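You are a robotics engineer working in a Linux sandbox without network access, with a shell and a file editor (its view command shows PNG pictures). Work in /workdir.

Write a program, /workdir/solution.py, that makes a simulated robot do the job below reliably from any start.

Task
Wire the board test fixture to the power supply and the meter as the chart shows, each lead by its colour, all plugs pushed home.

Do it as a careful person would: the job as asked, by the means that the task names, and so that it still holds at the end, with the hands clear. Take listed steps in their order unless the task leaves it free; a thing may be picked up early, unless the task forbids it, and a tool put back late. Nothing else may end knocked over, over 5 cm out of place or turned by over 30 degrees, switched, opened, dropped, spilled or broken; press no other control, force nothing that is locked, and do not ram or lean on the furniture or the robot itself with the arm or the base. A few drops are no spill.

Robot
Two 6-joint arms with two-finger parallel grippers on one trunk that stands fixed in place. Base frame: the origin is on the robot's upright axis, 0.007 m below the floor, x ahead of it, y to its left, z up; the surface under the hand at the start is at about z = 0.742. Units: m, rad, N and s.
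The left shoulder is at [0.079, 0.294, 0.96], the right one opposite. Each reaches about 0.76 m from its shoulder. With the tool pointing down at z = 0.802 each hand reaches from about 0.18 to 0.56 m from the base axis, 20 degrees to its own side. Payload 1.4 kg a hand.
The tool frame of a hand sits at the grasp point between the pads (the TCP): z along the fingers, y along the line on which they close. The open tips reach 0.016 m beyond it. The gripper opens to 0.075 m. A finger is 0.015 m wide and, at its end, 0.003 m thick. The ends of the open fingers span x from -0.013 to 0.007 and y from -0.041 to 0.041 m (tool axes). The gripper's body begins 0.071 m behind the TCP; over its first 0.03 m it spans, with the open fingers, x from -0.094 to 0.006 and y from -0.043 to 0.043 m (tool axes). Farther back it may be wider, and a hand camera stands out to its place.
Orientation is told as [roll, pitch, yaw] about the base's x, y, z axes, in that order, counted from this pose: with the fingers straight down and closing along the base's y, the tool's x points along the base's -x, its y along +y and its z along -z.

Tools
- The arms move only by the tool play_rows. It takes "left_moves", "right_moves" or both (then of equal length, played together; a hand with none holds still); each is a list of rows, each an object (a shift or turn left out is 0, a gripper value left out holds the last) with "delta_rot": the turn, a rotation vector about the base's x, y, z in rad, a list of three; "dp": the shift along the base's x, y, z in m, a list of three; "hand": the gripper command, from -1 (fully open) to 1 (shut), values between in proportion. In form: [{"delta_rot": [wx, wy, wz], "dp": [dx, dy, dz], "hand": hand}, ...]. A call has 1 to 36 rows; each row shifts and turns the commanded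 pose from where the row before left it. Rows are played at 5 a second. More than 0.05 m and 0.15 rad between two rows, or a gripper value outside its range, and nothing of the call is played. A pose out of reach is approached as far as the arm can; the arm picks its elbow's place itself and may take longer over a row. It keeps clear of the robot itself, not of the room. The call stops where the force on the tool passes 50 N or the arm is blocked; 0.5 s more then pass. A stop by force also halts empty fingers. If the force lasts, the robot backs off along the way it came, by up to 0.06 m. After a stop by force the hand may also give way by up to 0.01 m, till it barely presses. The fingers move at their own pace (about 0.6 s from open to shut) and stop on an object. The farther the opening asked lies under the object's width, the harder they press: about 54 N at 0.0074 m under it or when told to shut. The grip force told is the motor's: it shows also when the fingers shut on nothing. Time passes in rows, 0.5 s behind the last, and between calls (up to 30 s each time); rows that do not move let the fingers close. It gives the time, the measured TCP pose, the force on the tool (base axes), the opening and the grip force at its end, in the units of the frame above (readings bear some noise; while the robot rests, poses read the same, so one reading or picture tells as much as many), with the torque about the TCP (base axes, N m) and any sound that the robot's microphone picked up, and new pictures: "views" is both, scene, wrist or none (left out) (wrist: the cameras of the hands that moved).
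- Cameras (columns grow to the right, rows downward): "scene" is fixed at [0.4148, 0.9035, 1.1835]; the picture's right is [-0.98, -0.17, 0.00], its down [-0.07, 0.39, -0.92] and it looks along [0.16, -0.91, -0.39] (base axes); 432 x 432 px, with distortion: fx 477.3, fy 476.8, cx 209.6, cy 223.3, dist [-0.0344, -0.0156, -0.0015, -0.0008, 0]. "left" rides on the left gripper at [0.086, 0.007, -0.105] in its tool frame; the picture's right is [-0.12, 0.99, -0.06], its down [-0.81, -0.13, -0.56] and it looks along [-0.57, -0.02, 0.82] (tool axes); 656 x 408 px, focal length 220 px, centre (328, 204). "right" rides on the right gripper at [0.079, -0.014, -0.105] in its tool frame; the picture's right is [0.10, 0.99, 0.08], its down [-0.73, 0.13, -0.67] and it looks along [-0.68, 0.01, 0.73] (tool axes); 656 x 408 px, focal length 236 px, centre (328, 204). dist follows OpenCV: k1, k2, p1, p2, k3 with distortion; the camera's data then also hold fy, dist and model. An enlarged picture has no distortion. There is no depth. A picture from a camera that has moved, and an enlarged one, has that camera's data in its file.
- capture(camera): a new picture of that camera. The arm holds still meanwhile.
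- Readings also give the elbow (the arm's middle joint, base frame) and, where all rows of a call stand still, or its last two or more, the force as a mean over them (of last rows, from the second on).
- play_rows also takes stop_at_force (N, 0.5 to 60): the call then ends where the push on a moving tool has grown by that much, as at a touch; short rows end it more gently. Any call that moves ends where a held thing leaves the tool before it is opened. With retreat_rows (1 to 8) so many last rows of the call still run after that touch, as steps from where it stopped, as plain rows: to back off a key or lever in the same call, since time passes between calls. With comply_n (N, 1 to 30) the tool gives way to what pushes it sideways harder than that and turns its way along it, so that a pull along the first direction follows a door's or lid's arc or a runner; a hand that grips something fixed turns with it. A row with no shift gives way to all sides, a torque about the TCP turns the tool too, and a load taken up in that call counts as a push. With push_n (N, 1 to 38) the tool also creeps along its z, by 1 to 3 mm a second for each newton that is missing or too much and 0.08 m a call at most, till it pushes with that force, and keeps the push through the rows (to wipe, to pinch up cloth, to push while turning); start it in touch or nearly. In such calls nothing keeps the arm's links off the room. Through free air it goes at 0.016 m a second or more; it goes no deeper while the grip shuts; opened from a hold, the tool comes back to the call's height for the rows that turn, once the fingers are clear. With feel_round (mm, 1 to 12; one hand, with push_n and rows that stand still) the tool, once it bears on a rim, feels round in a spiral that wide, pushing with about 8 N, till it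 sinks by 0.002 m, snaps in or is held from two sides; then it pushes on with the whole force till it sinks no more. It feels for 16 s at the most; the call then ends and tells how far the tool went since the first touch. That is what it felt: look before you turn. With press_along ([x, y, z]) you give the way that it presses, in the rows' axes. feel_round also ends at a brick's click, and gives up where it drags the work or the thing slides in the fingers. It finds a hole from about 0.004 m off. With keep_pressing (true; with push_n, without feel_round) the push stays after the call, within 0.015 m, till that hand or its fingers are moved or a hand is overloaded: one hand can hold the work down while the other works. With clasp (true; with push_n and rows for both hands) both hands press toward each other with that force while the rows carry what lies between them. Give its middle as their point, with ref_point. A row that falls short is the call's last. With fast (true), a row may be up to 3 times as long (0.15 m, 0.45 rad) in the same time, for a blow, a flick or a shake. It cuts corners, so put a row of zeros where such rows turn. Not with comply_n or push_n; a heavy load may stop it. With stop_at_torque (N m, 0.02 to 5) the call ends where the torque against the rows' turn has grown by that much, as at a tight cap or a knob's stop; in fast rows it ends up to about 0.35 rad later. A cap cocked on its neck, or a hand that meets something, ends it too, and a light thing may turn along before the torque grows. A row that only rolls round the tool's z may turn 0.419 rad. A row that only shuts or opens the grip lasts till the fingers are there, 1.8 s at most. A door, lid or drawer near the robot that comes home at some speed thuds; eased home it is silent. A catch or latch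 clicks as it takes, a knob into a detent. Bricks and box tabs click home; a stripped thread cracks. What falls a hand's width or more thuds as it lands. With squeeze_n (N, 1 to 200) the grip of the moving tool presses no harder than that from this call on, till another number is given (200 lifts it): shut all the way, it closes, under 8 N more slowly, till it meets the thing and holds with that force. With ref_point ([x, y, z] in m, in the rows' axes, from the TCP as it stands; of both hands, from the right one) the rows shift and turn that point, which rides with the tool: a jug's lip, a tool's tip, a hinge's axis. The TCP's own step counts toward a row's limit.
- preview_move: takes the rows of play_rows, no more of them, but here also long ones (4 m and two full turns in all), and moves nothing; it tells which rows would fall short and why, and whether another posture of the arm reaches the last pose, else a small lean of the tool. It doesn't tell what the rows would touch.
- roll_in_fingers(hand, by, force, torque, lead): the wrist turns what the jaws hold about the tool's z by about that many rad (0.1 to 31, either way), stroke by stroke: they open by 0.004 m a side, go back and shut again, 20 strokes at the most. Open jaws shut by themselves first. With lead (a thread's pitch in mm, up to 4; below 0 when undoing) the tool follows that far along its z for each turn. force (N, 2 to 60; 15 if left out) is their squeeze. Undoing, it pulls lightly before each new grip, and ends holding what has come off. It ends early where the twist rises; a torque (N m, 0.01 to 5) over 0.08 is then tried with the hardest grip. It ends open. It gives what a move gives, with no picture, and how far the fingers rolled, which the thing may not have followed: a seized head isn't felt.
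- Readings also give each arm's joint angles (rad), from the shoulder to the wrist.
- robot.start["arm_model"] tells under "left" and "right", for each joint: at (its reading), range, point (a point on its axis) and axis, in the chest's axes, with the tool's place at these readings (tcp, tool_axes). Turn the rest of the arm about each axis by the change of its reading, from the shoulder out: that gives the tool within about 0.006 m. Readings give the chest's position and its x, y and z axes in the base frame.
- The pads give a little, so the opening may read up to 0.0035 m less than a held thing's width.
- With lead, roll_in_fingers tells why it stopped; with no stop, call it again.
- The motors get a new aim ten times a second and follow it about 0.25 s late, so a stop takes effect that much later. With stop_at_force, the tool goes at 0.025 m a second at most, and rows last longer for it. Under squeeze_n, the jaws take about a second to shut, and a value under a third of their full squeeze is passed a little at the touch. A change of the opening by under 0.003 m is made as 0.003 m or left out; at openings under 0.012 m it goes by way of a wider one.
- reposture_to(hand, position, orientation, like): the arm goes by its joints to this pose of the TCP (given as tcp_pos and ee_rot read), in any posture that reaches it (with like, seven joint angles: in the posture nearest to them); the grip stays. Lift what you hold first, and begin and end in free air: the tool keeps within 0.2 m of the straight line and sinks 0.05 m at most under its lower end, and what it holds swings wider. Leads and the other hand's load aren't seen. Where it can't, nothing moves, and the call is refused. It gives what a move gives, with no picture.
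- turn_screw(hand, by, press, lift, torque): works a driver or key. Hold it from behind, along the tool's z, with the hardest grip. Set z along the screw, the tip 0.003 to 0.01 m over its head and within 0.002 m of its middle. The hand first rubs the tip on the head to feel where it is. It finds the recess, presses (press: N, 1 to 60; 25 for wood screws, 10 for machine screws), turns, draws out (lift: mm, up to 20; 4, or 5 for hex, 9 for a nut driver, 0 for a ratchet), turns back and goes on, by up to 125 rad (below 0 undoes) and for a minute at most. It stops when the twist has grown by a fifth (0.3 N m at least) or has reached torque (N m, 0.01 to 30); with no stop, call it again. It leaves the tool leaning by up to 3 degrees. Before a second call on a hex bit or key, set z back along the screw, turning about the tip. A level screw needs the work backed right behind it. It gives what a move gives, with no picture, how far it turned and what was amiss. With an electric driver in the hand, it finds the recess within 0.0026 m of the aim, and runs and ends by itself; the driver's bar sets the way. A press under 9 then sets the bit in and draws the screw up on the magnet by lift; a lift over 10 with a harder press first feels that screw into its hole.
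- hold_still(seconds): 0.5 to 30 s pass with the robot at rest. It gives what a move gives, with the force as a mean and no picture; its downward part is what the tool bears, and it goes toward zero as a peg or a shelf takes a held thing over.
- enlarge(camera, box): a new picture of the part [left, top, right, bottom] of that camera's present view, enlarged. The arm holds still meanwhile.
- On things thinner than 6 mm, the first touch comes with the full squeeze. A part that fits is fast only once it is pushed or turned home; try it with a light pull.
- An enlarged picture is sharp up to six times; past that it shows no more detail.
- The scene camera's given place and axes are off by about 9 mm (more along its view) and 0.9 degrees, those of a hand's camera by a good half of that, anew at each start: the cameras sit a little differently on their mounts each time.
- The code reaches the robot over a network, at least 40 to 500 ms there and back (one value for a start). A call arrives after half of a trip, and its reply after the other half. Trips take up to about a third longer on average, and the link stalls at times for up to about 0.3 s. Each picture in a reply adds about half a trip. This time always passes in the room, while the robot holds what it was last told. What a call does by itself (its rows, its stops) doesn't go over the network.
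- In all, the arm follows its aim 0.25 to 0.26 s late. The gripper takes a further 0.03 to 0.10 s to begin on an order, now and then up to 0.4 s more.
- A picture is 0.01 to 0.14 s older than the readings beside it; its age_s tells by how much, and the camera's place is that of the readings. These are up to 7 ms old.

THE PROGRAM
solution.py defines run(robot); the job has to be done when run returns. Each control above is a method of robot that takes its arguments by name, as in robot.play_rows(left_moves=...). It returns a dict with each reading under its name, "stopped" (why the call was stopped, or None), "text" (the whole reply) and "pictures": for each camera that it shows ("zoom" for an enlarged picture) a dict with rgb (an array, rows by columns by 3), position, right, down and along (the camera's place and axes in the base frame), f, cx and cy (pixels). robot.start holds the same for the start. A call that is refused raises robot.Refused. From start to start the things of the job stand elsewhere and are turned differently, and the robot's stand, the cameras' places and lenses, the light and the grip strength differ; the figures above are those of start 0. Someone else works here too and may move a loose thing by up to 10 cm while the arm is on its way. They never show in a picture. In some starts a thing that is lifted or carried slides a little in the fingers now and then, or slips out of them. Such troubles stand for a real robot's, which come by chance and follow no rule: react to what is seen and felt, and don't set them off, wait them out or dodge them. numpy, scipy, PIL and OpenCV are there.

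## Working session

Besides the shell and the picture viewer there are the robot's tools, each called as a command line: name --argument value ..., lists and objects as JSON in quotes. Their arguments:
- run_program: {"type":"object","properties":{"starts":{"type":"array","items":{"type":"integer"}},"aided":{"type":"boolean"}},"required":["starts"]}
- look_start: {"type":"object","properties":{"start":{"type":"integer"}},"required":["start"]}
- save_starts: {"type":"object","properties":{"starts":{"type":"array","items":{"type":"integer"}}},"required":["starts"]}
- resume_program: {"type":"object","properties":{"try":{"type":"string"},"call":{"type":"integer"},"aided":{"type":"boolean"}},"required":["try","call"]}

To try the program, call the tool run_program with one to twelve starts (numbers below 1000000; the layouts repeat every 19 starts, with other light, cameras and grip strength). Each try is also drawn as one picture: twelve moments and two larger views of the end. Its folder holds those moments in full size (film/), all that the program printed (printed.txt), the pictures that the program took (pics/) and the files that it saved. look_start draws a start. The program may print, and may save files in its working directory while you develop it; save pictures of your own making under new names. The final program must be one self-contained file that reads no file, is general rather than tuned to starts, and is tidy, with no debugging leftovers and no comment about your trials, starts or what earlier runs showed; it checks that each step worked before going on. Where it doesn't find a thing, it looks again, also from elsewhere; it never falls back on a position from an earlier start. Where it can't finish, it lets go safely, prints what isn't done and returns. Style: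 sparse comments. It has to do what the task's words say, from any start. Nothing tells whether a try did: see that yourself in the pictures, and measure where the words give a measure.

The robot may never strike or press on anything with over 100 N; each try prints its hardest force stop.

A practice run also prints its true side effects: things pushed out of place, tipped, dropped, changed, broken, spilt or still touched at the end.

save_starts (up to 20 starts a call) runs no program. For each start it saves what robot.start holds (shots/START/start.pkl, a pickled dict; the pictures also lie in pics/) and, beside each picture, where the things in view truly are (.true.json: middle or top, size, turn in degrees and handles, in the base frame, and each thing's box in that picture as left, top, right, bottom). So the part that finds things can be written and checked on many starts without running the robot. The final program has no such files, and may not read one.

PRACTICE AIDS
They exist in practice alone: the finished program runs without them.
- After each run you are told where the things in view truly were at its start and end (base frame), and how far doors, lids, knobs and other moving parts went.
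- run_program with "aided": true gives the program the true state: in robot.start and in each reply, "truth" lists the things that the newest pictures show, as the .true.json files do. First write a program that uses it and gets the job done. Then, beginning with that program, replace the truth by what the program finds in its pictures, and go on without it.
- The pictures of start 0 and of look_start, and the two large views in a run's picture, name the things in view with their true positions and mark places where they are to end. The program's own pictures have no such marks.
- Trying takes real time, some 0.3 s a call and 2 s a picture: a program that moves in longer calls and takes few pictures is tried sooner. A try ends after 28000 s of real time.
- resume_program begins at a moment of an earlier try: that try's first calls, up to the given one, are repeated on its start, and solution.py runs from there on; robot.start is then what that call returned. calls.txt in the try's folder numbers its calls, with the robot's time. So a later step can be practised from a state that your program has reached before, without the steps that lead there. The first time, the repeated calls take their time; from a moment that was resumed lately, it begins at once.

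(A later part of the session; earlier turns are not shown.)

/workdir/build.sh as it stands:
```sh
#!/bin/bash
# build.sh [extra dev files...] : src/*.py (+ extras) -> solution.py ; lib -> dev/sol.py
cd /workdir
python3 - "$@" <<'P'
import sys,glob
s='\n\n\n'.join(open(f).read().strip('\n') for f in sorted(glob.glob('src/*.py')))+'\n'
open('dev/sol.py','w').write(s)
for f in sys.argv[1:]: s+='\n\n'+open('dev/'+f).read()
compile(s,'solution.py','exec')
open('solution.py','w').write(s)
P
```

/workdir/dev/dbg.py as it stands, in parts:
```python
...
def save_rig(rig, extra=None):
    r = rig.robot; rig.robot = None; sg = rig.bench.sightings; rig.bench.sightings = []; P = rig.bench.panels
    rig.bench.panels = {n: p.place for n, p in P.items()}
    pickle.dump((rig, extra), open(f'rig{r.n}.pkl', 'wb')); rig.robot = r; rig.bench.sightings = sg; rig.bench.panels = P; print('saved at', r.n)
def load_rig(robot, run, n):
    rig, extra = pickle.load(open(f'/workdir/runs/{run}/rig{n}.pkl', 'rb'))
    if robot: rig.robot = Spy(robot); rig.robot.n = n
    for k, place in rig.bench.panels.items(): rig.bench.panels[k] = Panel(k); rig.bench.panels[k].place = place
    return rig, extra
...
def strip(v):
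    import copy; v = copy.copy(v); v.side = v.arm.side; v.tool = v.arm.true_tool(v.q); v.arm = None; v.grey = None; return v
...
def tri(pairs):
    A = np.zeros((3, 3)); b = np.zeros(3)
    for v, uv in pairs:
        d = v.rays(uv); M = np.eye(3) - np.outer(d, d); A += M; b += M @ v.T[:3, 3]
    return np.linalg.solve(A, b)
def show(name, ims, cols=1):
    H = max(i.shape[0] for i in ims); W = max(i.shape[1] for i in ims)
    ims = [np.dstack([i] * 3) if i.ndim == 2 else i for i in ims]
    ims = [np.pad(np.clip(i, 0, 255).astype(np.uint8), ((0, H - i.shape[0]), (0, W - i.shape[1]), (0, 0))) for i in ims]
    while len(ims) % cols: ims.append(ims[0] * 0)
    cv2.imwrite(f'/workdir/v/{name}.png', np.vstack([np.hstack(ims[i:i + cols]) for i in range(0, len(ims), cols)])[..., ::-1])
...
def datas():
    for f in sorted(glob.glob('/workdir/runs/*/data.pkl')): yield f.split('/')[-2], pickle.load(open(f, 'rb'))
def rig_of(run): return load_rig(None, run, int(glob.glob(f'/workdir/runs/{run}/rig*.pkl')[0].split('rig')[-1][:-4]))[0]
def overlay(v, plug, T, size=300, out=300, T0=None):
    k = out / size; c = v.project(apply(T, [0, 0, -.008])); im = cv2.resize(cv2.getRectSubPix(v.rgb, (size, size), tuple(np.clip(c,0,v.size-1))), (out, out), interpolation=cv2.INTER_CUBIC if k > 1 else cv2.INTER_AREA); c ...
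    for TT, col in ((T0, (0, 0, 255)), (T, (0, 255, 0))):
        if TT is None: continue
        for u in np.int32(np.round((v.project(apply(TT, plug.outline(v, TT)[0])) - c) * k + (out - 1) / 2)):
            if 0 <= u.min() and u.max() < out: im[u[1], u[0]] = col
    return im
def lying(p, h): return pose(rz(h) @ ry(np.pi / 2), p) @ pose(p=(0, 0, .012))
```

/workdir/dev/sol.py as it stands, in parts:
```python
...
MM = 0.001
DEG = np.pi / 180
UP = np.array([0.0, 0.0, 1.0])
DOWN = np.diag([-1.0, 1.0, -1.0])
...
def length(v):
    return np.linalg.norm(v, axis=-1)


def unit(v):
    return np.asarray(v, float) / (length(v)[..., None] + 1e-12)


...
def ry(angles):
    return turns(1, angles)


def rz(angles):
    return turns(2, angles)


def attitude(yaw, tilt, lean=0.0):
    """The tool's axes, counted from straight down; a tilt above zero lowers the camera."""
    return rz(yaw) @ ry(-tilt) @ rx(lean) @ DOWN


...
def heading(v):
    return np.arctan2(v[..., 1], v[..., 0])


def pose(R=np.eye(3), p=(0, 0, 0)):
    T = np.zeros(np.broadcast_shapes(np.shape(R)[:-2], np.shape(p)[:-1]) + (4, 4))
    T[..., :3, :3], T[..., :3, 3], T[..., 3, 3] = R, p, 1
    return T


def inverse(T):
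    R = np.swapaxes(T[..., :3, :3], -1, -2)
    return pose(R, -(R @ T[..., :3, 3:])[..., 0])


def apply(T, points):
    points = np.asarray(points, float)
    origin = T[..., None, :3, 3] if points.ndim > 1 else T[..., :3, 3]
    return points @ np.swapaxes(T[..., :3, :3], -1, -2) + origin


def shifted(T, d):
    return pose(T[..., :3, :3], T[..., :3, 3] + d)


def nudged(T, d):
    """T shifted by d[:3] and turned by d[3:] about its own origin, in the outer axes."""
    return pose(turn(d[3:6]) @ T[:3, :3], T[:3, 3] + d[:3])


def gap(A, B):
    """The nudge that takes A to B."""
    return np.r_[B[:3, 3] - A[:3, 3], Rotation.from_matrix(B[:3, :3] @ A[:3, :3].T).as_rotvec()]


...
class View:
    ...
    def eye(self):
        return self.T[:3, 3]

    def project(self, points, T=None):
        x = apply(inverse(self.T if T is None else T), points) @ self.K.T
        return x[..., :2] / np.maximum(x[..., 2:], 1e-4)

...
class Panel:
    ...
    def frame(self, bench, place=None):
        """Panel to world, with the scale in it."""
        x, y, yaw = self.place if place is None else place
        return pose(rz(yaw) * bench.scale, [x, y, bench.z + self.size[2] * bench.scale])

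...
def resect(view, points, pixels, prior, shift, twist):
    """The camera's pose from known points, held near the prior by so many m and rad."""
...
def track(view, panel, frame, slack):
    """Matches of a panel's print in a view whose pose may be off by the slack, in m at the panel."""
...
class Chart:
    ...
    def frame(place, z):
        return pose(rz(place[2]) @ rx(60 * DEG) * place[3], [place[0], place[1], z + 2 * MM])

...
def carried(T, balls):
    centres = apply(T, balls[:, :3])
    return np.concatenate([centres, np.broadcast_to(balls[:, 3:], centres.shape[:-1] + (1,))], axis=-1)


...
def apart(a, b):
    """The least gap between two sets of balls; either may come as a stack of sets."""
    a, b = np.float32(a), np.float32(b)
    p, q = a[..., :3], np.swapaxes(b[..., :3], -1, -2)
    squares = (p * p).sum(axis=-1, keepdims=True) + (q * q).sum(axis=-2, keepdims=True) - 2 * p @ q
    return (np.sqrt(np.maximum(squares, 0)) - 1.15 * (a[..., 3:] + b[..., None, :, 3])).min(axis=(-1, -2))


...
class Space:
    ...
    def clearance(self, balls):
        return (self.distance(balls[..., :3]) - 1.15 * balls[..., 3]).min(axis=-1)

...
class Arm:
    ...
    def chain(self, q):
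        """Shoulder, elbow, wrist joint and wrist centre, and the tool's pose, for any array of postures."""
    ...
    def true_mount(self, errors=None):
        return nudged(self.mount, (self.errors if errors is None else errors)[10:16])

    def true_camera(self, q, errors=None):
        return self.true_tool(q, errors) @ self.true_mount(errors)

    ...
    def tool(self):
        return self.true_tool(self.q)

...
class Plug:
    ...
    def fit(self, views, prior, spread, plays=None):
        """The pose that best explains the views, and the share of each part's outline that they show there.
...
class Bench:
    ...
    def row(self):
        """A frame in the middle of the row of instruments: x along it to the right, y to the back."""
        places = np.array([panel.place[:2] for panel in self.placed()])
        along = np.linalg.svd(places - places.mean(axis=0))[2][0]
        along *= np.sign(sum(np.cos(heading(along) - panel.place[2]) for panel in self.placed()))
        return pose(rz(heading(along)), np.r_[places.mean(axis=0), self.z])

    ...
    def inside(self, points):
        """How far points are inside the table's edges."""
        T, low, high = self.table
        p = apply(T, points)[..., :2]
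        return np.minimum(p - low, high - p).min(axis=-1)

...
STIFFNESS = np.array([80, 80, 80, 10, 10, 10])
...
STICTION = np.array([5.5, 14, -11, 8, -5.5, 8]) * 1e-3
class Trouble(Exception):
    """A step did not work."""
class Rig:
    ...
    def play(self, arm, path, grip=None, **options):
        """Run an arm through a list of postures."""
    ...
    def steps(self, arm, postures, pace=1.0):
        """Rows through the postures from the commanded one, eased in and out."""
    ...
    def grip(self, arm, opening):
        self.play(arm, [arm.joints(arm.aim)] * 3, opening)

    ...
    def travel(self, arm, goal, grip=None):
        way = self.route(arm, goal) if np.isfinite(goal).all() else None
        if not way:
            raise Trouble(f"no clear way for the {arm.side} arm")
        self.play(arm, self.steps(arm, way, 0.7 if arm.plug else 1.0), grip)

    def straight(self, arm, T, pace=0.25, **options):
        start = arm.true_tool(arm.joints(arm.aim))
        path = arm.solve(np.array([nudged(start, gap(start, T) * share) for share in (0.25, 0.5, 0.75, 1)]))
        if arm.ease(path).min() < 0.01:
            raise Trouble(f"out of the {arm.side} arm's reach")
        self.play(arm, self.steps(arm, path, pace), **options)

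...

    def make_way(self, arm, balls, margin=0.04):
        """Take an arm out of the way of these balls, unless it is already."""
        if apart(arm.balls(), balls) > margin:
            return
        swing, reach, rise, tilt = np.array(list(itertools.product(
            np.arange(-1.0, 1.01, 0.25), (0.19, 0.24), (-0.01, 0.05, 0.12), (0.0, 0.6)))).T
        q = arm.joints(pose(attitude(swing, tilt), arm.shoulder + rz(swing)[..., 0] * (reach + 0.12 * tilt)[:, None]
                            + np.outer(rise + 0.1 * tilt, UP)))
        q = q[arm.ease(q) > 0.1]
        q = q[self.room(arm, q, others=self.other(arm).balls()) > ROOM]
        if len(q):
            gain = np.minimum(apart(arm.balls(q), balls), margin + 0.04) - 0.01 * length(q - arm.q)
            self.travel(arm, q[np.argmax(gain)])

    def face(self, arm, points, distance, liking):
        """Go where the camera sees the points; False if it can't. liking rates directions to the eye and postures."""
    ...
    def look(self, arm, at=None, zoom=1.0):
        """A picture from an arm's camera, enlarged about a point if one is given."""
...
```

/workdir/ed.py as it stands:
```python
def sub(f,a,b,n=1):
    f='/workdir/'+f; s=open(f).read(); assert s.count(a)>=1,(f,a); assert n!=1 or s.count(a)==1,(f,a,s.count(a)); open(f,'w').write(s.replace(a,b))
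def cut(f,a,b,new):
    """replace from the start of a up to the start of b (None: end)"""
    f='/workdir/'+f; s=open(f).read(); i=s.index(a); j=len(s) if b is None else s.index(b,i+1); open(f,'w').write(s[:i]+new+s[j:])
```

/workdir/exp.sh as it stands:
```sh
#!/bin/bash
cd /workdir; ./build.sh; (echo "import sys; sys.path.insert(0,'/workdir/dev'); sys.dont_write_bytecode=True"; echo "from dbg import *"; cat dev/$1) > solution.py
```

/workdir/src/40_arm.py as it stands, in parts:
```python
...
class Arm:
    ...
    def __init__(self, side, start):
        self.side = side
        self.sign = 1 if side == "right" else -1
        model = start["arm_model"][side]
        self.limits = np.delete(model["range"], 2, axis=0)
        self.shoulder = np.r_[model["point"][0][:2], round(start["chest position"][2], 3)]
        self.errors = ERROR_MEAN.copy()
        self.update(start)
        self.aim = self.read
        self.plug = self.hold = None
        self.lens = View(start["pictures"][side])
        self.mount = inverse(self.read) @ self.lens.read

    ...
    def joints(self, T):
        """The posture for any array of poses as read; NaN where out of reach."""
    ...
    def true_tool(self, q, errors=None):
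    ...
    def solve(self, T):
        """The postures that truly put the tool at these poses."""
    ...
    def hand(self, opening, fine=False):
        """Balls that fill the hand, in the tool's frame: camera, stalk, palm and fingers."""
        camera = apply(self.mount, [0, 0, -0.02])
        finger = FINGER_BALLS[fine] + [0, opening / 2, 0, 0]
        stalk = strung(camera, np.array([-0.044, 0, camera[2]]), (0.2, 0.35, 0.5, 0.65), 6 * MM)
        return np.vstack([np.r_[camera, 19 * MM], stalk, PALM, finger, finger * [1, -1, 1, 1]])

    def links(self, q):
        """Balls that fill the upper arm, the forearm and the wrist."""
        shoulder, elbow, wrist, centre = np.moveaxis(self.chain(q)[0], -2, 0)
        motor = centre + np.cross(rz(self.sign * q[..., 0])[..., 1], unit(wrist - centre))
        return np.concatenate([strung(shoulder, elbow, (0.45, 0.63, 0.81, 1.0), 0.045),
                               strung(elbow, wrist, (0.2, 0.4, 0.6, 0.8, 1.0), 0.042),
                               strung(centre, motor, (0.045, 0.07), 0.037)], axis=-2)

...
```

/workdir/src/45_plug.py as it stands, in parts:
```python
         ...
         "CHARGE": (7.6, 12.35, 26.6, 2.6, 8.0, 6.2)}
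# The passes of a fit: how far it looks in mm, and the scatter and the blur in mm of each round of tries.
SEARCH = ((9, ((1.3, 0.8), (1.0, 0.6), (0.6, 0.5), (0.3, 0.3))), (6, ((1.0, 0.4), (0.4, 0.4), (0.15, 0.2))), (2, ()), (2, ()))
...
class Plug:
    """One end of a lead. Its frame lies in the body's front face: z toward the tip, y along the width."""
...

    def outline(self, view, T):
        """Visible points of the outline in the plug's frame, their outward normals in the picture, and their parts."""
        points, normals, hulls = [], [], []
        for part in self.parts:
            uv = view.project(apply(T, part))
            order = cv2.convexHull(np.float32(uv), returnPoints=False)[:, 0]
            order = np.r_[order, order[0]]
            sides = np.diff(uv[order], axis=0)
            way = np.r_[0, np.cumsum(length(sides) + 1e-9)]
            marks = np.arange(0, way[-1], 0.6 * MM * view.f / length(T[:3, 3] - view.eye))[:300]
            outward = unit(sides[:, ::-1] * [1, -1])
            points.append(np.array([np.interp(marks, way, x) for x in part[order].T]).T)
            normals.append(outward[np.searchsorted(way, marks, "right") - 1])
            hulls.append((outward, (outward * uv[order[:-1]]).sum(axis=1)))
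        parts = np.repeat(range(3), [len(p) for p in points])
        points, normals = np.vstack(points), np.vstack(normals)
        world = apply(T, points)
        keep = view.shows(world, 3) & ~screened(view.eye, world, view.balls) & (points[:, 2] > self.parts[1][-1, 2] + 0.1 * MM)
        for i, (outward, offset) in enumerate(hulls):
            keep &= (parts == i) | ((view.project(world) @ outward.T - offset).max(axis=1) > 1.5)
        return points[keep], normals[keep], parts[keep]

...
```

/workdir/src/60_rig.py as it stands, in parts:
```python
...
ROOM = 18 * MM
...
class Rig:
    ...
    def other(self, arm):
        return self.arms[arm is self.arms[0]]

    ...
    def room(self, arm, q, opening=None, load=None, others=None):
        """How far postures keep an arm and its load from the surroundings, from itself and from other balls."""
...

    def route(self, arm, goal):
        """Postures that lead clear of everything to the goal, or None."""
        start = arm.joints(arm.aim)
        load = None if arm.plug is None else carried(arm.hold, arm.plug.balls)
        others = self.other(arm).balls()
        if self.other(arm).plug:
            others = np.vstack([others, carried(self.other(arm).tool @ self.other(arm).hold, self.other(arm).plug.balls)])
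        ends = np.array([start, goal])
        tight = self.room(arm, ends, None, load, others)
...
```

```bash
cd /workdir/dev; cat > t13.py <<'P'
from dbg import *
R=pickle.load(open('/tmp/fits.pkl','rb')); last=None; S=[]
for n,pl,T,vs,s in R:
    if len(vs)<2: continue
    if n!=last: b=rig_of(n).bench; print('\n'+n[-2:],end=': '); last=n
    c=[]
    for v in vs:
        Ti,q=pl.fit([v],T,np.r_[3e-3,3e-3,3e-3,.05,.05,.05]); c.append(apply(Ti,[0,0,-.013]))
    p=tri([(v,v.project(x)) for v,x in zip(vs,c)]); miss=sum(length(np.cross(unit(x-v.eye),p-v.eye)) for v,x in zip(vs,c))
    z=b.z+pl.size[0]/2; S+=[(pl.kind,pl.colour,length(x-v.eye)/length(p-v.eye)) for v,x in zip(vs,c)]
    print(f'{pl.colour[0]}({p[0]:.2f},{p[1]:.2f}) h{(p[2]-z)*1e3:.1f} m{miss*1e3:.1f}',end=' | ')
print()
for k in sorted({x[:2] for x in S}): print(k,np.percentile([x[2] for x in S if x[:2]==k],[25,50,75]))
P
python3 t13.py
```

```text
19: y(0.51,-0.44) h-0.2 m2.9 | y(0.49,-0.41) h-0.0 m0.4 | w(0.52,-0.27) h-1.3 m0.6 | w(0.51,-0.27) h7.5 m0.7 | b(0.47,0.30) h-0.8 m0.7 | b(0.45,0.34) h-1.0 m1.7 | r(0.47,0.42) h-1.2 m5.5 | r(0.49,0.45) h-2.4 m0.1 | 
29: y(0.30,-0.40) h-0.5 m0.5 | y(0.30,-0.36) h-0.7 m0.5 | w(0.31,-0.31) h0.9 m0.7 | w(0.32,-0.27) h-1.2 m2.1 | b(0.36,0.31) h-0.2 m0.9 | b(0.29,0.37) h-1.4 m1.3 | r(0.22,0.41) h-1.8 m0.4 | r(0.22,0.50) h-1.2 m0.7 | 
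35: y(0.37,-0.39) h0.3 m1.1 | y(0.41,-0.38) h-0.1 m2.3 | w(0.23,-0.32) h0.2 m0.2 | w(0.25,-0.25) h0.9 m0.1 | b(0.50,0.31) h-0.5 m0.5 | b(0.52,0.31) h-0.4 m1.1 | r(0.44,0.40) h-3.0 m1.4 | r(0.44,0.48) h-1.8 m1.1 | 
21: y(0.34,-0.46) h0.8 m1.6 | y(0.38,-0.44) h-0.4 m0.6 | w(0.50,-0.28) h-2.2 m0.0 | w(0.49,-0.23) h-1.3 m1.2 | b(0.28,0.14) h1.6 m0.8 | b(0.28,0.20) h-5.3 m1.0 | r(0.33,0.22) h-0.6 m2.5 | r(0.26,0.28) h-1.4 m1.5 | 
22: y(0.50,-0.44) h-1.0 m0.9 | y(0.44,-0.36) h-5.3 m0.6 | w(0.36,-0.33) h-3.8 m0.9 | w(0.34,-0.29) h-0.5 m0.3 | b(0.53,0.28) h2.1 m0.2 | r(0.38,0.30) h0.4 m1.8 | r(0.39,0.34) h-1.5 m1.3 | b(0.59,0.34) h-1.5 m3.1 | 
25: y(0.28,-0.39) h0.4 m1.2 | w(0.21,-0.38) h-0.9 m0.9 | y(0.38,-0.34) h-1.2 m0.1 | w(0.27,-0.32) h-0.4 m1.2 | b(0.25,0.25) h-0.2 m0.1 | b(0.22,0.26) h-0.5 m1.0 | r(0.25,0.32) h0.0 m0.3 | r(0.25,0.35) h-2.2 m0.8 | 
30: y(-0.04,-0.67) h-3.7 m3.6 | y(-0.02,-0.64) h-2.7 m0.1 | w(-0.08,-0.47) h-1.7 m0.2 | w(0.01,-0.45) h-1.7 m0.1 | b(0.52,-0.22) h-4.1 m2.1 | b(0.57,-0.18) h-4.9 m0.3 | r(0.44,-0.04) h-3.7 m0.3 | r(0.52,0.02) h-2.3 m0.4 | 
33: y(0.52,-0.46) h0.1 m0.1 | y(0.56,-0.42) h-1.8 m2.1 | w(0.41,-0.28) h-1.9 m0.6 | w(0.47,-0.22) h0.2 m2.0 | b(0.52,0.29) h0.1 m0.0 | b(0.47,0.28) h0.3 m0.2 | r(0.49,0.38) h-3.6 m1.6 | r(0.51,0.42) h-0.3 m0.2 | 
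36: y(0.39,-0.37) h-1.0 m0.5 | y(0.43,-0.35) h0.6 m2.0 | w(0.19,-0.25) h-0.6 m1.0 | w(0.22,-0.22) h-1.5 m0.5 | b(0.44,0.36) h-0.9 m0.9 | b(0.46,0.43) h-3.6 m0.6 | r(0.18,0.45) h-1.8 m1.3 | r(0.25,0.51) h-1.6 m3.0 | 
('CHARGE', 'white') [0.9769 0.9806 0.9863]
('USB', 'white') [0.9775 0.9815 0.9852]
('banana', 'black') [1.0046 1.0109 1.0151]
('banana', 'red') [1.0009 1.0046 1.0081]
('banana', 'yellow') [1.0065 1.0095 1.0142]
```

```bash
cd /workdir; python3 - <<'P'
from ed import *
cut('src/45_plug.py','PLUGS = ','# The passes','''PLUGS = {"banana": (10.4, 10.4, 26.5, 3.6, 3.6, 13.3), "USB": (8.75, 15.45, 26.8, 4.3, 11.4, 8.45),
         "CHARGE": (7.8, 12.6, 26.8, 2.6, 8.0, 6.1)}
LEAD = 0.42
''')
sub('src/45_plug.py','''    def outline(self''','''    def slack(self, T):
        """How much farther than these poses the lead lets the plug go."""
        return (0.8 * LEAD - length(T[..., :3, 3] - self.mate.T[:3, 3])) if self.mate.home else np.ones(T.shape[:-2])

    def outline(self''')
P
cat > src/80_plan.py <<'P'
# ---------------------------------------------------------------- choosing grips

PAD = np.array([(x, z) for z in range(-10, 17) for x in np.linspace(z - 21, 6, 20)]) * MM
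# A front grip covers the body's first 8.5 mm and a rear grip all behind 12.5 mm, so two hands fit on it.
COVER = {"front": 8.5 * MM, "rear": 12.5 * MM}
ROLLS = np.arange(4) * 90 * DEG
PUSH_ANGLES = np.array([20, 30, 10, 40, 0]) * DEG
STANDOFF = 35 * MM


def hold_for(end, angle, roll=0.0, depth=None):
    """A plug's pose in the tool's frame, its axis turned by the angle from the fingers' toward the camera."""
    along, across = np.array([np.sin(angle), np.cos(angle)]), np.array([np.cos(angle), -np.sin(angle)])
    u, w = PAD @ along, PAD @ across
    middle = 10 * MM * across[1] if depth is None else w.min() + depth if angle > 0 else w.max() - depth
    band = u[abs(w - middle) < 7 * MM]
    x, z = along * ((band.max() if end == "rear" else band.min()) + COVER[end]) + across * middle
    return pose(ry(angle) @ rz(roll), (x, 0, z))


def span(plug, hold):
    """The plug's size between the pads."""
    return plug.size[int(abs(hold[1, 1]) > 0.7)]


def backed(hold, end, distance):
    """Where the plug is in the tool's frame when the open hand has drawn back from it."""
    return shifted(hold, distance * unit(UP + hold[:3, 2] * (1 if end == "rear" else -1)))


def seat(rig, plug):
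    """The plug's pose when it is home."""
    panel = rig.bench.panels[plug.socket[0]]
    return pose(rz(panel.place[2]) @ DOWN, apply(panel.frame(rig.bench), panel.sockets[plug.socket[1]]))


def insertions(rig, arm, plug, hold, wanted=3):
    """The best poses of the plug in its socket that the arm can reach with this hold, with their costs."""
    home = seat(rig, plug)
    seats = home @ pose(rz(np.arange(0, 360, 10 if plug.kind == "banana" else 180) * DEG))
    tools = seats @ inverse(hold)
    q = arm.solve(np.array([tools, shifted(tools, 0.05 * UP)]))
    ease = arm.ease(q).min(axis=0)
    from_behind = unit(apply(tools, arm.mount[:3, 3]) - home[:3, 3]) @ home[:3, 1]
    costs = 0.1 / np.clip(ease, 0.01, 0.5) + 0.5 * from_behind + 0.3 * abs(q[0, :, 4] - np.pi / 2)
    order = [i for i in np.argsort(costs) if ease[i] > 0.1]
    clear = (i for i in order if rig.fits(arm, q[0, i], span(plug, hold) + 8 * MM) and rig.room(arm, q[1, i], 0.02) > 8 * MM)
    return [(costs[i], seats[i]) for i in itertools.islice(clear, wanted)]


def pushing_holds(rig, arm, plug):
    """The rear holds with which the arm can plug it in, with their costs."""
    holds = []
    for angle, roll in itertools.product(PUSH_ANGLES, ROLLS[:2]):
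        for cost, _ in insertions(rig, arm, plug, hold_for("rear", angle, roll), 1):
            holds += [(cost + abs(angle - 22 * DEG), hold_for("rear", angle, roll + half)) for half in (0, np.pi)]
    return holds


def hand_about(arm, hold, opening):
    """The hand's balls in the plug's frame, the wider the farther they are from it."""
    balls = carried(inverse(hold), arm.hand(opening, fine=True))
    balls[:, 3] += 0.07 * np.maximum(length(balls[:, :3] + 0.01 * UP) - 0.02, 0)
    return balls


def meetings(rig, giver, holds, near):
    """Postures of both arms in which the other hand can take the plug by one of the holds, the best first."""
    taker, plug, draw = rig.other(giver), giver.plug, rig.random.uniform
    end = "front" if giver.end == "rear" else "rear"

    def sweep(arm, hold, end):
        return [hand_about(arm, backed(hold, end, back * STANDOFF), span(plug, hold) + wider * GAPE)
                for back, wider in ((0, 0), (0, 1), (0.4, 1), (1, 1))]

    giving = sweep(giver, giver.hold, giver.end)
    holds = [(cost, hold) for cost, hold in holds for taking in [sweep(taker, hold, end)]
             if all(min(apart(giving[0], a), apart(taking[0], b)) > 0.5 * MM for a, b in zip(taking, giving))]
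    count = 6000
    places = np.c_[near[:2] + rig.random.normal(0, 0.08, (count, 2)), rig.bench.z + draw(0.07, 0.22, count)]
    R = attitude(heading(places - giver.shoulder) + draw(-2.2, 2.2, count), draw(-1.2, 1.7, count), draw(-1.3, 1.3, count))
    poses = pose(R @ giver.hold[:3, :3], places)
    q = giver.joints(poses @ inverse(giver.hold))
    keep = (giver.ease(q) > 0.2) & (plug.slack(poses) > 0) & (rig.bench.inside(places) > 0.04)
    poses, q = poses[keep], q[keep]
    base = (8 * length(poses[:, :3, 3] - near) + 0.15 * length(q - giver.q) + 0.1 / np.minimum(giver.ease(q), 0.6)
            + 0.4 * np.maximum(-poses[:, 2, 2], 0))
    options = []
    for cost, hold in holds:
        tools = poses @ inverse(hold)
        ease = taker.ease(taker.joints(tools))
        from_above = unit(apply(tools, taker.mount[:3, 3]) - poses[:, :3, 3])[:, 2]
        costs = base + 2 * cost + 0.1 / np.clip(ease, 0.01, 0.6) - 0.4 * from_above
        options += [(costs[i], poses[i], hold) for i in np.flatnonzero(ease > 0.2)]
    for _, T, hold in sorted(options, key=lambda option: option[0])[:1200]:
        a = giver.solve(T @ inverse(np.array([giver.hold, backed(giver.hold, giver.end, STANDOFF)])))
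        if giver.ease(a).min() < 0.12 or rig.room(giver, a, 0.03).min() < ROOM:
            continue
        b = taker.solve(T @ inverse(np.array([hold, backed(hold, end, STANDOFF)])))
        if (taker.ease(b).min() > 0.15 and rig.room(taker, b, 0.03, others=giver.links(a[0])).min() > ROOM
                and apart(taker.links(b), giver.balls(a[0])).min() > ROOM):
            yield a[0], b[1], hold
P
python3 - <<'P'
from ed import *
sub('src/80_plan.py',"STANDOFF = 35 * MM\n","STANDOFF = 35 * MM\nGAPE = 18 * MM\n")
sub('src/60_rig.py','''    def route(self''','''    def fits(self, arm, q, opening):
        """Whether a posture leaves the fingertips just free and the rest of the arm some room."""
        balls = arm.balls(q, opening, fine=True)
        balls[:, 3] += np.clip(0.15 * (length(balls[:, :3] - arm.true_tool(q)[:3, 3]) - 0.03), -1.5 * MM, 7 * MM)
        return self.space.clearance(balls) > 0 and apart(balls[:1], balls[-11:-2]) > -12 * MM

    def route(self''')
sub('src/40_arm.py',"self.plug = self.hold = None","self.plug = self.hold = self.end = None")
P
./build.sh; cd dev; cat >> dbg.py <<'P'
WIRING={'red':[('supply','PLUS'),('fixture','PLUS')],'black':[('supply','MINUS'),('fixture','MINUS')],'white':[('supply','USB'),('fixture','CHARGE')],'yellow':[('meter','VOLTS'),('fixture','PROBE')]}
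def mkplugs(rig):
    out=[]
    for c,ss in WIRING.items():
        a,b=[Plug(c,s,rig.bench.scale) for s in ss]; a.mate,b.mate=b,a; out+=[a,b]
    return out
def hs(h): return f'a{np.arctan2(h[0,2],h[2,2])/DEG:.0f} r{np.arctan2(h[1,0],h[1,1])/DEG:.0f} p{(h[:3,3]*1e3).round(1)}'
P
cat > t14.py <<'P'
from dbg import *
for n,_ in datas():
    rig=rig_of(n); t0=time.time()
    print(n[-2:],' | '.join(p.socket[0][0]+p.socket[1][:3]+' '+' '.join(a.side[0]+(f'{min(c for c,h in H):.2f}/{len(H)//2}' if H else '-') for a in rig.arms for H in [pushing_holds(rig,a,p)]) for p in mkplugs(rig)),round(time.time()-t0,1))
for n in ('020_start19','021_start25'):
  rig=rig_of(n); P=mkplugs(rig)
  for p,A,y in ((P[0],rig.arms[0],-.27),(P[6],rig.arms[1],.25)):
    near=apply(rig.bench.row(),[y,-.05,.08]); B=rig.other(A)
    A.plug=p; A.hold=hold_for('rear',80*DEG,0,.005); A.end='rear'; t0=time.time()
    a,b,h=next(meetings(rig,A,[(0,hold_for('front',an*DEG,r)) for an in (120,140,160,180,200,-130,-100) for r in ROLLS],near))
    T=A.true_tool(a)@A.hold; print(near,T[:3,3],T[:3,2],a.round(2),b.round(2),hs(h),round(time.time()-t0,1)); A.q=a; B.q=b; B.plug=p; B.hold=h; B.end='front'; A.plug=None; t0=time.time()
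    b,a,h=next(meetings(rig,B,pushing_holds(rig,A,p),near))
    T=B.true_tool(b)@B.hold; print('      ',T[:3,3],T[:3,2],a.round(2),b.round(2),hs(h),round(time.time()-t0,1)); B.plug=None
P
python3 t14.py
```

```text
19 sPLU l-0.13/10 r- | fPLU l-0.10/10 r0.14/4 | sMIN l-0.12/10 r- | fMIN l-0.10/8 r0.00/4 | sUSB l-0.10/9 r- | fCHA l0.00/5 r0.02/6 | mVOL l0.15/2 r-0.09/10 | fPRO l-0.00/4 r-0.09/10 0.3
29 sPLU l0.12/10 r0.45/4 | fPLU l-0.08/10 r-0.04/10 | sMIN l0.08/10 r0.23/6 | fMIN l-0.07/10 r-0.02/10 | sUSB l0.32/6 r0.31/4 | fCHA l0.12/7 r0.13/7 | mVOL l0.41/4 r0.13/10 | fPRO l-0.05/10 r-0.01/10 0.7
35 sPLU l-0.14/10 r0.43/2 | fPLU l-0.08/10 r-0.08/10 | sMIN l-0.13/10 r0.29/4 | fMIN l-0.07/10 r-0.07/10 | sUSB l0.10/7 r0.44/3 | fCHA l-0.07/8 r0.10/7 | mVOL l-0.03/8 r-0.12/10 | fPRO l-0.06/10 r-0.08/10 0.5
21 sPLU l-0.10/10 r0.05/6 | fPLU l-0.06/10 r-0.07/10 | sMIN l-0.09/10 r-0.03/8 | fMIN l-0.05/10 r-0.08/10 | sUSB l-0.08/10 r-0.05/8 | fCHA l-0.05/8 r-0.08/10 | mVOL l0.24/4 r-0.00/10 | fPRO l0.04/6 r-0.10/10 0.4
22 sPLU l-0.13/10 r- | fPLU l-0.11/10 r0.02/6 | sMIN l-0.12/10 r- | fMIN l-0.11/8 r-0.06/8 | sUSB l-0.11/10 r- | fCHA l-0.00/6 r-0.08/8 | mVOL l0.40/2 r-0.14/10 | fPRO l-0.02/6 r-0.09/10 0.4
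25 sPLU l-0.11/10 r0.06/6 | fPLU l-0.05/10 r-0.07/10 | sMIN l-0.09/10 r-0.04/8 | fMIN l-0.04/10 r-0.08/10 | sUSB l-0.08/9 r-0.06/8 | fCHA l0.13/7 r0.11/7 | mVOL l0.12/4 r-0.13/10 | fPRO l-0.05/10 r-0.09/10 0.5
30 sPLU l0.08/4 r-0.03/10 | fPLU l- r0.11/10 | sMIN l-0.02/4 r-0.03/10 | fMIN l- r0.76/2 | sUSB l-0.04/2 r0.03/10 | fCHA l- r- | mVOL l- r- | fPRO l- r- 0.6
33 sPLU l-0.13/10 r- | fPLU l-0.07/10 r-0.04/4 | sMIN l-0.12/10 r- | fMIN l-0.04/8 r-0.05/6 | sUSB l-0.11/10 r- | fCHA l0.13/4 r-0.04/5 | mVOL l- r-0.13/10 | fPRO l0.15/4 r-0.13/8 0.3
36 sPLU l-0.13/10 r- | fPLU l-0.02/10 r0.00/10 | sMIN l-0.12/10 r0.34/2 | fMIN l-0.01/10 r-0.00/10 | sUSB l-0.10/9 r0.67/2 | fCHA l0.34/6 r0.34/6 | mVOL l0.02/10 r-0.07/10 | fPRO l0.00/10 r-0.01/10 0.6
[0.545  0.3023 0.8201] [0.4996 0.2854 0.8304] [-0.2992 -0.9515  0.0709] [-0.22  0.8   1.33  1.04  1.28  1.08] [ 0.9   1.27  1.39 -1.05  1.19 -1.77] a180 r-90 p[0.  0.  7.5] 0.1
       [0.4947 0.1472 0.9368] [-0.0563 -0.94    0.3365] [-0.21  0.8   1.53  0.93  0.32  1.2 ] [ 0.64  0.71  1.44 -0.12  0.75 -0.73] a40 r-90 p[13.5  0.  26.1] 0.1
[ 0.4613 -0.2109  0.8201] [ 0.4435 -0.2057  0.8174] [-0.9758 -0.0587 -0.2107] [-0.07  0.94  1.29  1.13  0.7  -0.41] [ 0.97  0.81  1.64 -0.21  1.86  1.05] a120 r-90 p[-1.2  0.  10.7] 0.1
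       [ 0.4286 -0.1825  0.8417] [ 0.1496  0.895  -0.4201] [-0.27  0.39  2.17  0.4   0.7   1.05] [ 0.9   0.77  1.75 -0.44  1.37 -0.69] a20 r-90 p[ 6.9  0.  29. ] 0.1
[0.3314 0.2253 0.8045] [0.3163 0.2388 0.805 ] [-0.7204 -0.6449  0.2552] [-0.37  0.52  2.26  0.49  0.76  0.22] [0.9  0.97 1.21 0.39 0.9  0.68] a120 r90 p[-1.2  0.  10.7] 0.1
       [0.3409 0.2148 0.8464] [-0.1805 -0.7807 -0.5983] [-0.26  0.38  1.94  1.08  1.06  0.82] [ 1.02  0.71  1.84 -0.56  1.34 -0.2 ] a20 r90 p[ 6.9  0.  29. ] 0.1
[ 0.3036 -0.2939  0.8045] [ 0.292  -0.289   0.8098] [-0.4802  0.7221  0.498 ] [-0.36  0.81  1.76  1.24  1.2   0.47] [ 1.04  0.9   1.77 -0.7   0.74 -1.56] a-130 r90 p[-0.  0. 10.] 0.1
       [ 0.3615 -0.2376  0.8736] [0.5495 0.8351 0.0242] [-0.66  0.77  2.19  1.3   0.39  1.41] [0.88 0.86 1.37 0.12 1.07 1.74] a20 r180 p[ 6.9  0.  29. ] 0.2
```

```bash
cd /workdir; python3 - <<'P'
from ed import *
cut('src/60_rig.py','    def straight(','    def make_way','''    def line(self, arm, T, pace):
        """Rows that take the tool straight to a pose."""
        start = arm.true_tool(arm.joints(arm.aim))
        path = arm.solve(np.array([nudged(start, gap(start, T) * share) for share in (0.25, 0.5, 0.75, 1)]))
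        if arm.ease(path).min() < 0.02:
            raise Trouble(f"out of the {arm.side} arm's reach")
        return self.steps(arm, path, pace)

    def glide(self, arm, T, shake=1.3, pace=0.15, grip=None):
        """Go straight to a pose, trembling so that the joints' friction does not hold the arm off its way."""
        rows = self.line(arm, T, pace)
        sizes = np.r_[np.ones(len(rows)), np.linspace(shake, 0.8, int(3.5 * shake)), 0]
        rows += rows[-1:] * (len(sizes) - len(rows))
        self.play(arm, rows + np.outer(sizes * (-1) ** np.arange(len(rows)), STICTION), grip)
        if shake >= 2:
            arm.aim = nudged(arm.aim, 0.7 * gap(arm.aim, arm.read))

''')
sub('src/80_plan.py',"STANDOFF = 35 * MM","STANDOFF = 60 * MM")
sub('src/80_plan.py',"((0, 0), (0, 1), (0.4, 1), (1, 1))","((0, 0), (0, 1), (0.25, 1), (0.6, 1))")
P
cat > src/85_hands.py <<'P'
# ---------------------------------------------------------------- picking up and handing over

def spreads(shift, twist):
    """A pose's uncertainty from mm and degrees."""
    return np.r_[np.ones(3) * shift * MM, np.ones(3) * twist * DEG]


def close_up(rig, arm, T):
    middle = apply(T, [0, 0, -0.01])
    return rig.look(arm, middle, length(middle - arm.true_camera(arm.q)[:3, 3]) / 0.042)


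def gripping(arm, plug, hold):
    return -2.5 * MM < arm.opening - span(plug, hold) < 1.2 * MM


def inspect(rig, arm):
    """See how the plug sits in the fingers."""
    plug = arm.plug
    view = close_up(rig, arm, arm.tool @ arm.hold)
    closing = abs(arm.hold[1, :3])
    T, shown = plug.fit([view], arm.tool @ arm.hold, spreads(2.5 - 1.7 * closing, 1.2 + 5 * closing))
    note("inspect", plug, [view], arm.tool @ arm.hold, T, shown)
    arm.hold = inverse(arm.tool) @ T


def pick(rig, arm, plug, end, hold, gape):
    above = shifted(plug.T @ inverse(hold), 0.05 * UP)
    rig.make_way(rig.other(arm), arm.balls(arm.solve(above)))
    rig.travel(arm, arm.solve(above), span(plug, hold) + gape)
    rig.glide(arm, shifted(above, -0.03 * UP), 2)
    view = close_up(rig, arm, plug.T)
    upright = abs(plug.T[2, :3])
    T, shown = plug.fit([view], plug.T, spreads(3 - 2 * upright, 1 + 2 * upright))
    note("pick", plug, [view], plug.T, T, shown)
    if shown[0] < 0.4:
        raise Trouble("the plug is no longer where it was")
    plug.T = T
    rig.glide(arm, T @ inverse(hold))
    rig.grip(arm, 0)
    if not gripping(arm, plug, hold):
        raise Trouble("the fingers did not close on the plug")
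    arm.plug, arm.hold, arm.end = plug, hold, end
    rig.glide(arm, above, pace=0.25)
    inspect(rig, arm)


def hand_over(rig, giver, holds, near):
    """The other hand takes the plug by its free half."""
    taker, plug = rig.other(giver), giver.plug
    end = "front" if giver.end == "rear" else "rear"
    offer, wait, hold = next(meetings(rig, giver, holds, near))
    rig.make_way(taker, giver.balls(offer))
    rig.travel(giver, offer)
    rig.glide(giver, giver.true_tool(offer), 2)
    rig.travel(taker, wait, span(plug, hold) + GAPE)
    T = giver.tool @ giver.hold
    for back, shake, doubt in ((22 * MM, 2, 3), (0, 1.3, 1.5)):
        rig.glide(taker, T @ inverse(backed(hold, end, back)), shake)
        view = close_up(rig, taker, T)
        seen, shown = plug.fit([view], T, spreads(doubt, doubt))
        note("take", plug, [view], T, seen, shown)
        T = seen
    if length((taker.tool @ hold - T)[:3, 3]) > 1.2 * MM:
        rig.glide(taker, T @ inverse(hold))
    rig.grip(taker, 0)
    if not gripping(taker, plug, hold):
        raise Trouble("the other hand did not close on the plug")
    taker.plug, taker.hold, taker.end, giver.plug = plug, hold, end, None
    rig.grip(giver, span(plug, giver.hold) + GAPE)
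    rig.glide(giver, giver.true_tool(offer) @ giver.hold @ inverse(backed(giver.hold, giver.end, STANDOFF)), pace=0.25)
    inspect(rig, taker)
P
cat > src/01_note.py <<'P'
def note(*things):
    HOOK(*things)
P
cat >> dev/dbg.py <<'P'
import sol
LOG=[]
def hook(name, plug, views, T0, T, shown):
    d=gap(pose(), inverse(T0)@T); print(f'  {len(LOG)} {name} {plug.colour} d',(d[:3]*1e3).round(1),(d[3:]/DEG).round(1),'q',shown.round(2))
    LOG.append((name,plug.colour,plug.socket,[strip(v) for v in views],T0,T,shown)); pickle.dump(LOG[-1],open(f'fit{len(LOG)-1:03d}.pkl','wb'))
sol.HOOK=hook
def fits(run,sel=None,cols=6,out=210,scale=1.0):
    ims=[]
    try: scale=rig_of(run).bench.scale
    except Exception: pass
    for f in sorted(glob.glob(f'/workdir/runs/{run}/fit*.pkl')):
        if sel is not None and int(f[-7:-4]) not in sel: continue
        name,c,s,vs,T0,T,q=pickle.load(open(f,'rb')); pl=Plug(c,s,scale)
        for v in vs:
            im=overlay(v,pl,T,int(min(400,.075*v.f/length(v.eye-T[:3,3]))),out)[::-1,::-1].copy(); cv2.putText(im,f'{f[-7:-4]} {name} {v.side[0]}',(2,12),0,.4,(255,255,0)); ims.append(im)
    show('a',ims,cols)
def true_plug(rig,p,pick=0):
    T=list(rig.robot.all.values()) or rig.T0; W=rig.W
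    c=[t for t in rig.T0 if t['name']==p.colour+' plug' and (p.kind=='banana' or (t['size'][0]>.0142)==(p.kind=='USB'))]
    t=sorted(c,key=lambda t:t['centre'][1])[pick]; return lying(apply(W,t['centre']),(t['yaw']+90)*DEG)@pose(rz(np.pi))
P
cat > dev/e9.py <<'P'
def run(robot):
    rig,_=load_rig(robot,'021_start25',46); D=pickle.load(open('/workdir/runs/021_start25/data.pkl','rb')); rig.W=D['W']; rig.T0=D['truth']
    P=mkplugs(rig); p=P[5]; A,B=rig.arms[1],rig.arms[0]; p.T=true_plug(rig,p)
    def st(): print('n',rig.robot.n,'t',rig.reply['t'],[(a.opening,a.force.tolist(),hs(a.hold) if a.plug else '') for a in (A,B)])
    pick(rig,A,p,'rear',hold_for('rear',95*DEG,0,p.size[0]/2),0.016); st()
    near=apply(rig.bench.row(),[.2,-.05,.1])
    hand_over(rig,A,[(0,hold_for('front',an*DEG,r)) for an in (120,140,160,180,200,-130,-100) for r in ROLLS],near); st()
    hand_over(rig,B,pushing_holds(rig,A,p),near); st()
    save_rig(rig,P)
P
./exp.sh e9.py; grep -n "^4[4-7]" runs/021_start25/calls.txt | cut -c1-100
```

```text
44:44 111.4 s capture
45:45 117.8 s play_rows
46:46 118.0 s capture
47:47 124.3 s play_rows
```

resume_program --try "021_start25" --call 46 --aided true

```text
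start 25: the program ran to its end; ended at 189 s after 31 calls; force stops 0; side effects: tr white lead b is still touched; tr white lead is still touched; picture: runs/022_start25/film.png
truly, at the start (base frame, m): red test lead middle [0.368, 0.333, 0.729]; red plug middle [0.237, 0.325, 0.732], turned 95.0 degrees; red plug middle [0.239, 0.348, 0.732], turned 88.0 degrees; black test lead middle [0.346, 0.228, 0.729]; black plug middle [0.214, 0.266, 0.732], turned 32.0 degrees; black plug middle [0.246, 0.251, 0.732], turned 60.0 degrees; white test lead middle [0.349, -0.354, 0.731]; white plug middle [0.26, -0.316, 0.731], turned 111.0 degrees; yellow test lead middle [0.426, -0.405, 0.73]; yellow plug middle [0.275, -0.385, 0.732], turned 32.0 degrees; yellow plug middle [0.373, -0.338, 0.732], turned 72.0 degrees; bench meter middle [0.363, -0.208, 0.75], turned -82.0 degrees; bench power supply middle [0.379, 0.127, 0.754], turned -91.0 degrees; board test fixture middle [0.339, -0.053, 0.745], turned -88.0 degrees; wiring chart middle [0.668, 0.008, 0.866], turned -85.0 degrees
truly, at the end (base frame, m): red test lead middle [0.368, 0.333, 0.729]; red plug middle [0.237, 0.325, 0.732], turned 95.0 degrees; red plug middle [0.239, 0.348, 0.732], turned 88.0 degrees; black test lead middle [0.346, 0.228, 0.729]; black plug middle [0.214, 0.266, 0.732], turned 32.0 degrees; black plug middle [0.246, 0.251, 0.732], turned 60.0 degrees; white test lead middle [0.327, -0.313, 0.791]; white plug middle [0.312, -0.197, 0.914], turned 40.0 degrees; yellow test lead middle [0.425, -0.392, 0.73]; yellow plug middle [0.279, -0.387, 0.732], turned 63.0 degrees; yellow plug middle [0.366, -0.332, 0.732], turned 74.0 degrees; bench meter middle [0.363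, -0.208, 0.75], turned -82.0 degrees; board test fixture middle [0.339, -0.053, 0.745], turned -88.0 degrees; bench power supply middle [0.379, 0.127, 0.754], turned -91.0 degrees; wiring chart middle [0.668, 0.008, 0.866], turned -85.0 degrees
  0 pick white d [ 0.6 -0.3  3. ] [-0.2  0.4 -0. ] q [0.93 0.58 0.87]
  1 inspect white d [-0.7  0.4  1.2] [-0.8  1.7  0.1] q [0.89 0.42 0.75]
n 53 t 133.0 [(0.0114, [0.4, 0.3, -0.7], 'a97 r0 p[20.3  0.4 11.5]'), (0.0204, [-0.8, -0.4, -0.9], '')]
  2 take white d [-2.8  1.2 -1.1] [ 0.6 -1.7  0.3] q [0.81 0.   0.  ]
  3 take white d [-0.2 -1.9 -1.1] [-0.3 -0.2  0.1] q [0.85 0.   0.  ]
  4 inspect white d [-0.2  0.4 -0.1] [1.1 0.2 0. ] q [0.69 0.   0.  ]
n 65 t 160.8 [(0.0306, [-1.7, 0.9, -1.2], ''), (0.0066, [0.0, -0.5, -0.1], 'a159 r-90 p[0.  0.2 8.9]')]
  5 take white d [ 1.1  1.2 -2. ] [-0.3  0.1  1.2] q [0.89 0.36 0.39]
  6 take white d [ 0.1  0.2 -0.8] [ 0.1 -0.2  0.1] q [0.71 0.63 0.37]
  7 inspect white d [-0.2  1.4 -1.2] [-0.8  0.2  0.7] q [0.72 0.46 0.59]
n 77 t 188.9 [(0.0066, [0.1, 0.5, -0.2], 'a11 r-89 p[ 4.6  0.2 27.8]'), (0.0258, [-1.2, -0.7, -0.6], '')]
saved at 77
```

```bash
cd /workdir/dev; python3 -c "
from dbg import *
fits('022_start25',cols=4,out=280)"
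```

```text
(no output)
```

View /workdir/v/a.png

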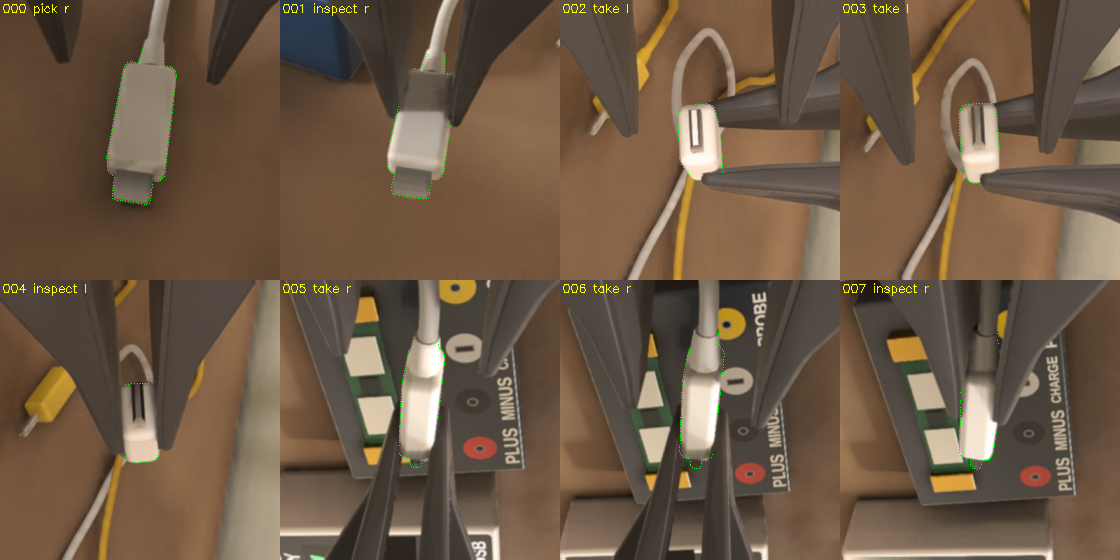

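```bash
cd /workdir; cat > src/88_insert.py <<'P'
# ---------------------------------------------------------------- plugging in

def socket_view(rig, arm, panel, place):
    """A picture of a socket, its pose corrected by the print round it, and whether that print was found."""
    view = rig.look(arm, place + 5 * MM * UP, length(place - arm.true_camera(arm.q)[:3, 3]) / 0.055)
    frame = panel.frame(rig.bench)
    points, pixels = track(view, panel, frame, 0.008)
    if len(points) >= 3:
        view.T, _ = resect(view, apply(frame, points), pixels, view.T, 2 * MM, 0.008)
    return view, len(points)


def press(rig, arm, poses, forces, shake=1.0):
    """Aim the plug at these poses, with the joints wound up so that it also pushes down with these forces."""
    q = arm.solve(poses @ inverse(arm.hold)) + np.zeros((len(forces), 1))
    heights = apply(arm.chain(q[0] + np.eye(7, 6) * 1e-4)[1] @ arm.hold, arm.plug.metal * UP)[:, 2]
    wind = (heights[6] - heights[:6]) / 1e-4 / STIFFNESS
    sizes = shake * (-1) ** np.arange(len(q)) * (np.arange(len(q)) < len(q) - 1)
    rig.play(arm, q + np.outer(forces, wind) + np.outer(sizes, STICTION))


def line_up(rig, arm):
    plug, helper = arm.plug, rig.other(arm)
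    panel = rig.bench.panels[plug.socket[0]]
    home = insertions(rig, arm, plug, arm.hold, 1)[0][1]
    place = home[:3, 3]
    above = arm.solve(shifted(home, 0.05 * UP) @ inverse(arm.hold))
    rig.make_way(helper, arm.balls(above))
    rig.travel(arm, above)
    hover = shifted(home, (plug.metal + 6 * MM) * UP)
    rig.glide(arm, hover @ inverse(arm.hold), 2)
    own = unit(arm.true_camera(arm.q)[:3, 3] - place)
    rig.face(helper, place + np.outer([0.004, 0.012, plug.metal + 0.01], UP), (0.18, 0.4),
             lambda directions, q: -abs(directions @ own - 0.2) - abs(directions[:, 2] - 0.6))
    views, counts = zip(*(socket_view(rig, a, panel, place) for a in (arm, helper)))
    prior = views[0].T @ inverse(arm.true_mount()) @ arm.hold
    T, shown = plug.fit(views, prior, spreads(2, 3), [0.2 * MM] * 2)
    note("line", plug, views, prior, T, shown)
    print(counts)
    arm.hold = inverse(arm.tool) @ T
    return home, inverse(views[0].T) @ T
P
cat > dev/e10.py <<'P'
def run(robot):
    rig,P=load_rig(robot,'022_start25',77); p=P[5]; A,B=rig.arms[1],rig.arms[0]; panel=rig.bench.panels['fixture']
    home,seen=line_up(rig,A); save_rig(rig,(P,home,seen))
    def st(look=False):
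        tip=lambda T:(apply(inverse(home)@T,p.metal*UP)*1e3).round(1)
        T=A.tool@A.hold; s=''
        if look:
            v,c=socket_view(rig,A,panel,home[:3,3]); V,q=p.fit([v],v.T@seen,spreads(.3,.5)); hook('ins',p,[v],v.T@seen,V,q); s=f'seen {tip(V)} {c}'
        print('n',rig.robot.n,'tip',tip(T),(gap(pose(),inverse(home)@T)[3:]/DEG).round(1),'F',A.force,rig.heard,s)
    st()
    for h in (2,2):
        rig.glide(A,shifted(home,(p.metal+h*MM)*UP)@inverse(A.hold)); st(True)
    press(rig,A,shifted(home,np.outer(p.metal+np.r_[1,0,-1,-1,-1,-1]*MM,UP)),[0,0,1,2,3,3]); st(True)
    for F in (6,9,13,17,21,25):
        d=apply(inverse(home)@A.tool@A.hold,p.metal*UP)[2]
        press(rig,A,shifted(home,(p.metal-d-MM)*UP),[F-2,F,F,F,F]); st(F in(9,17,25))
        if 'snap' in rig.heard: break
    st(True)
P
./exp.sh e10.py
```

```text
(no output)
```

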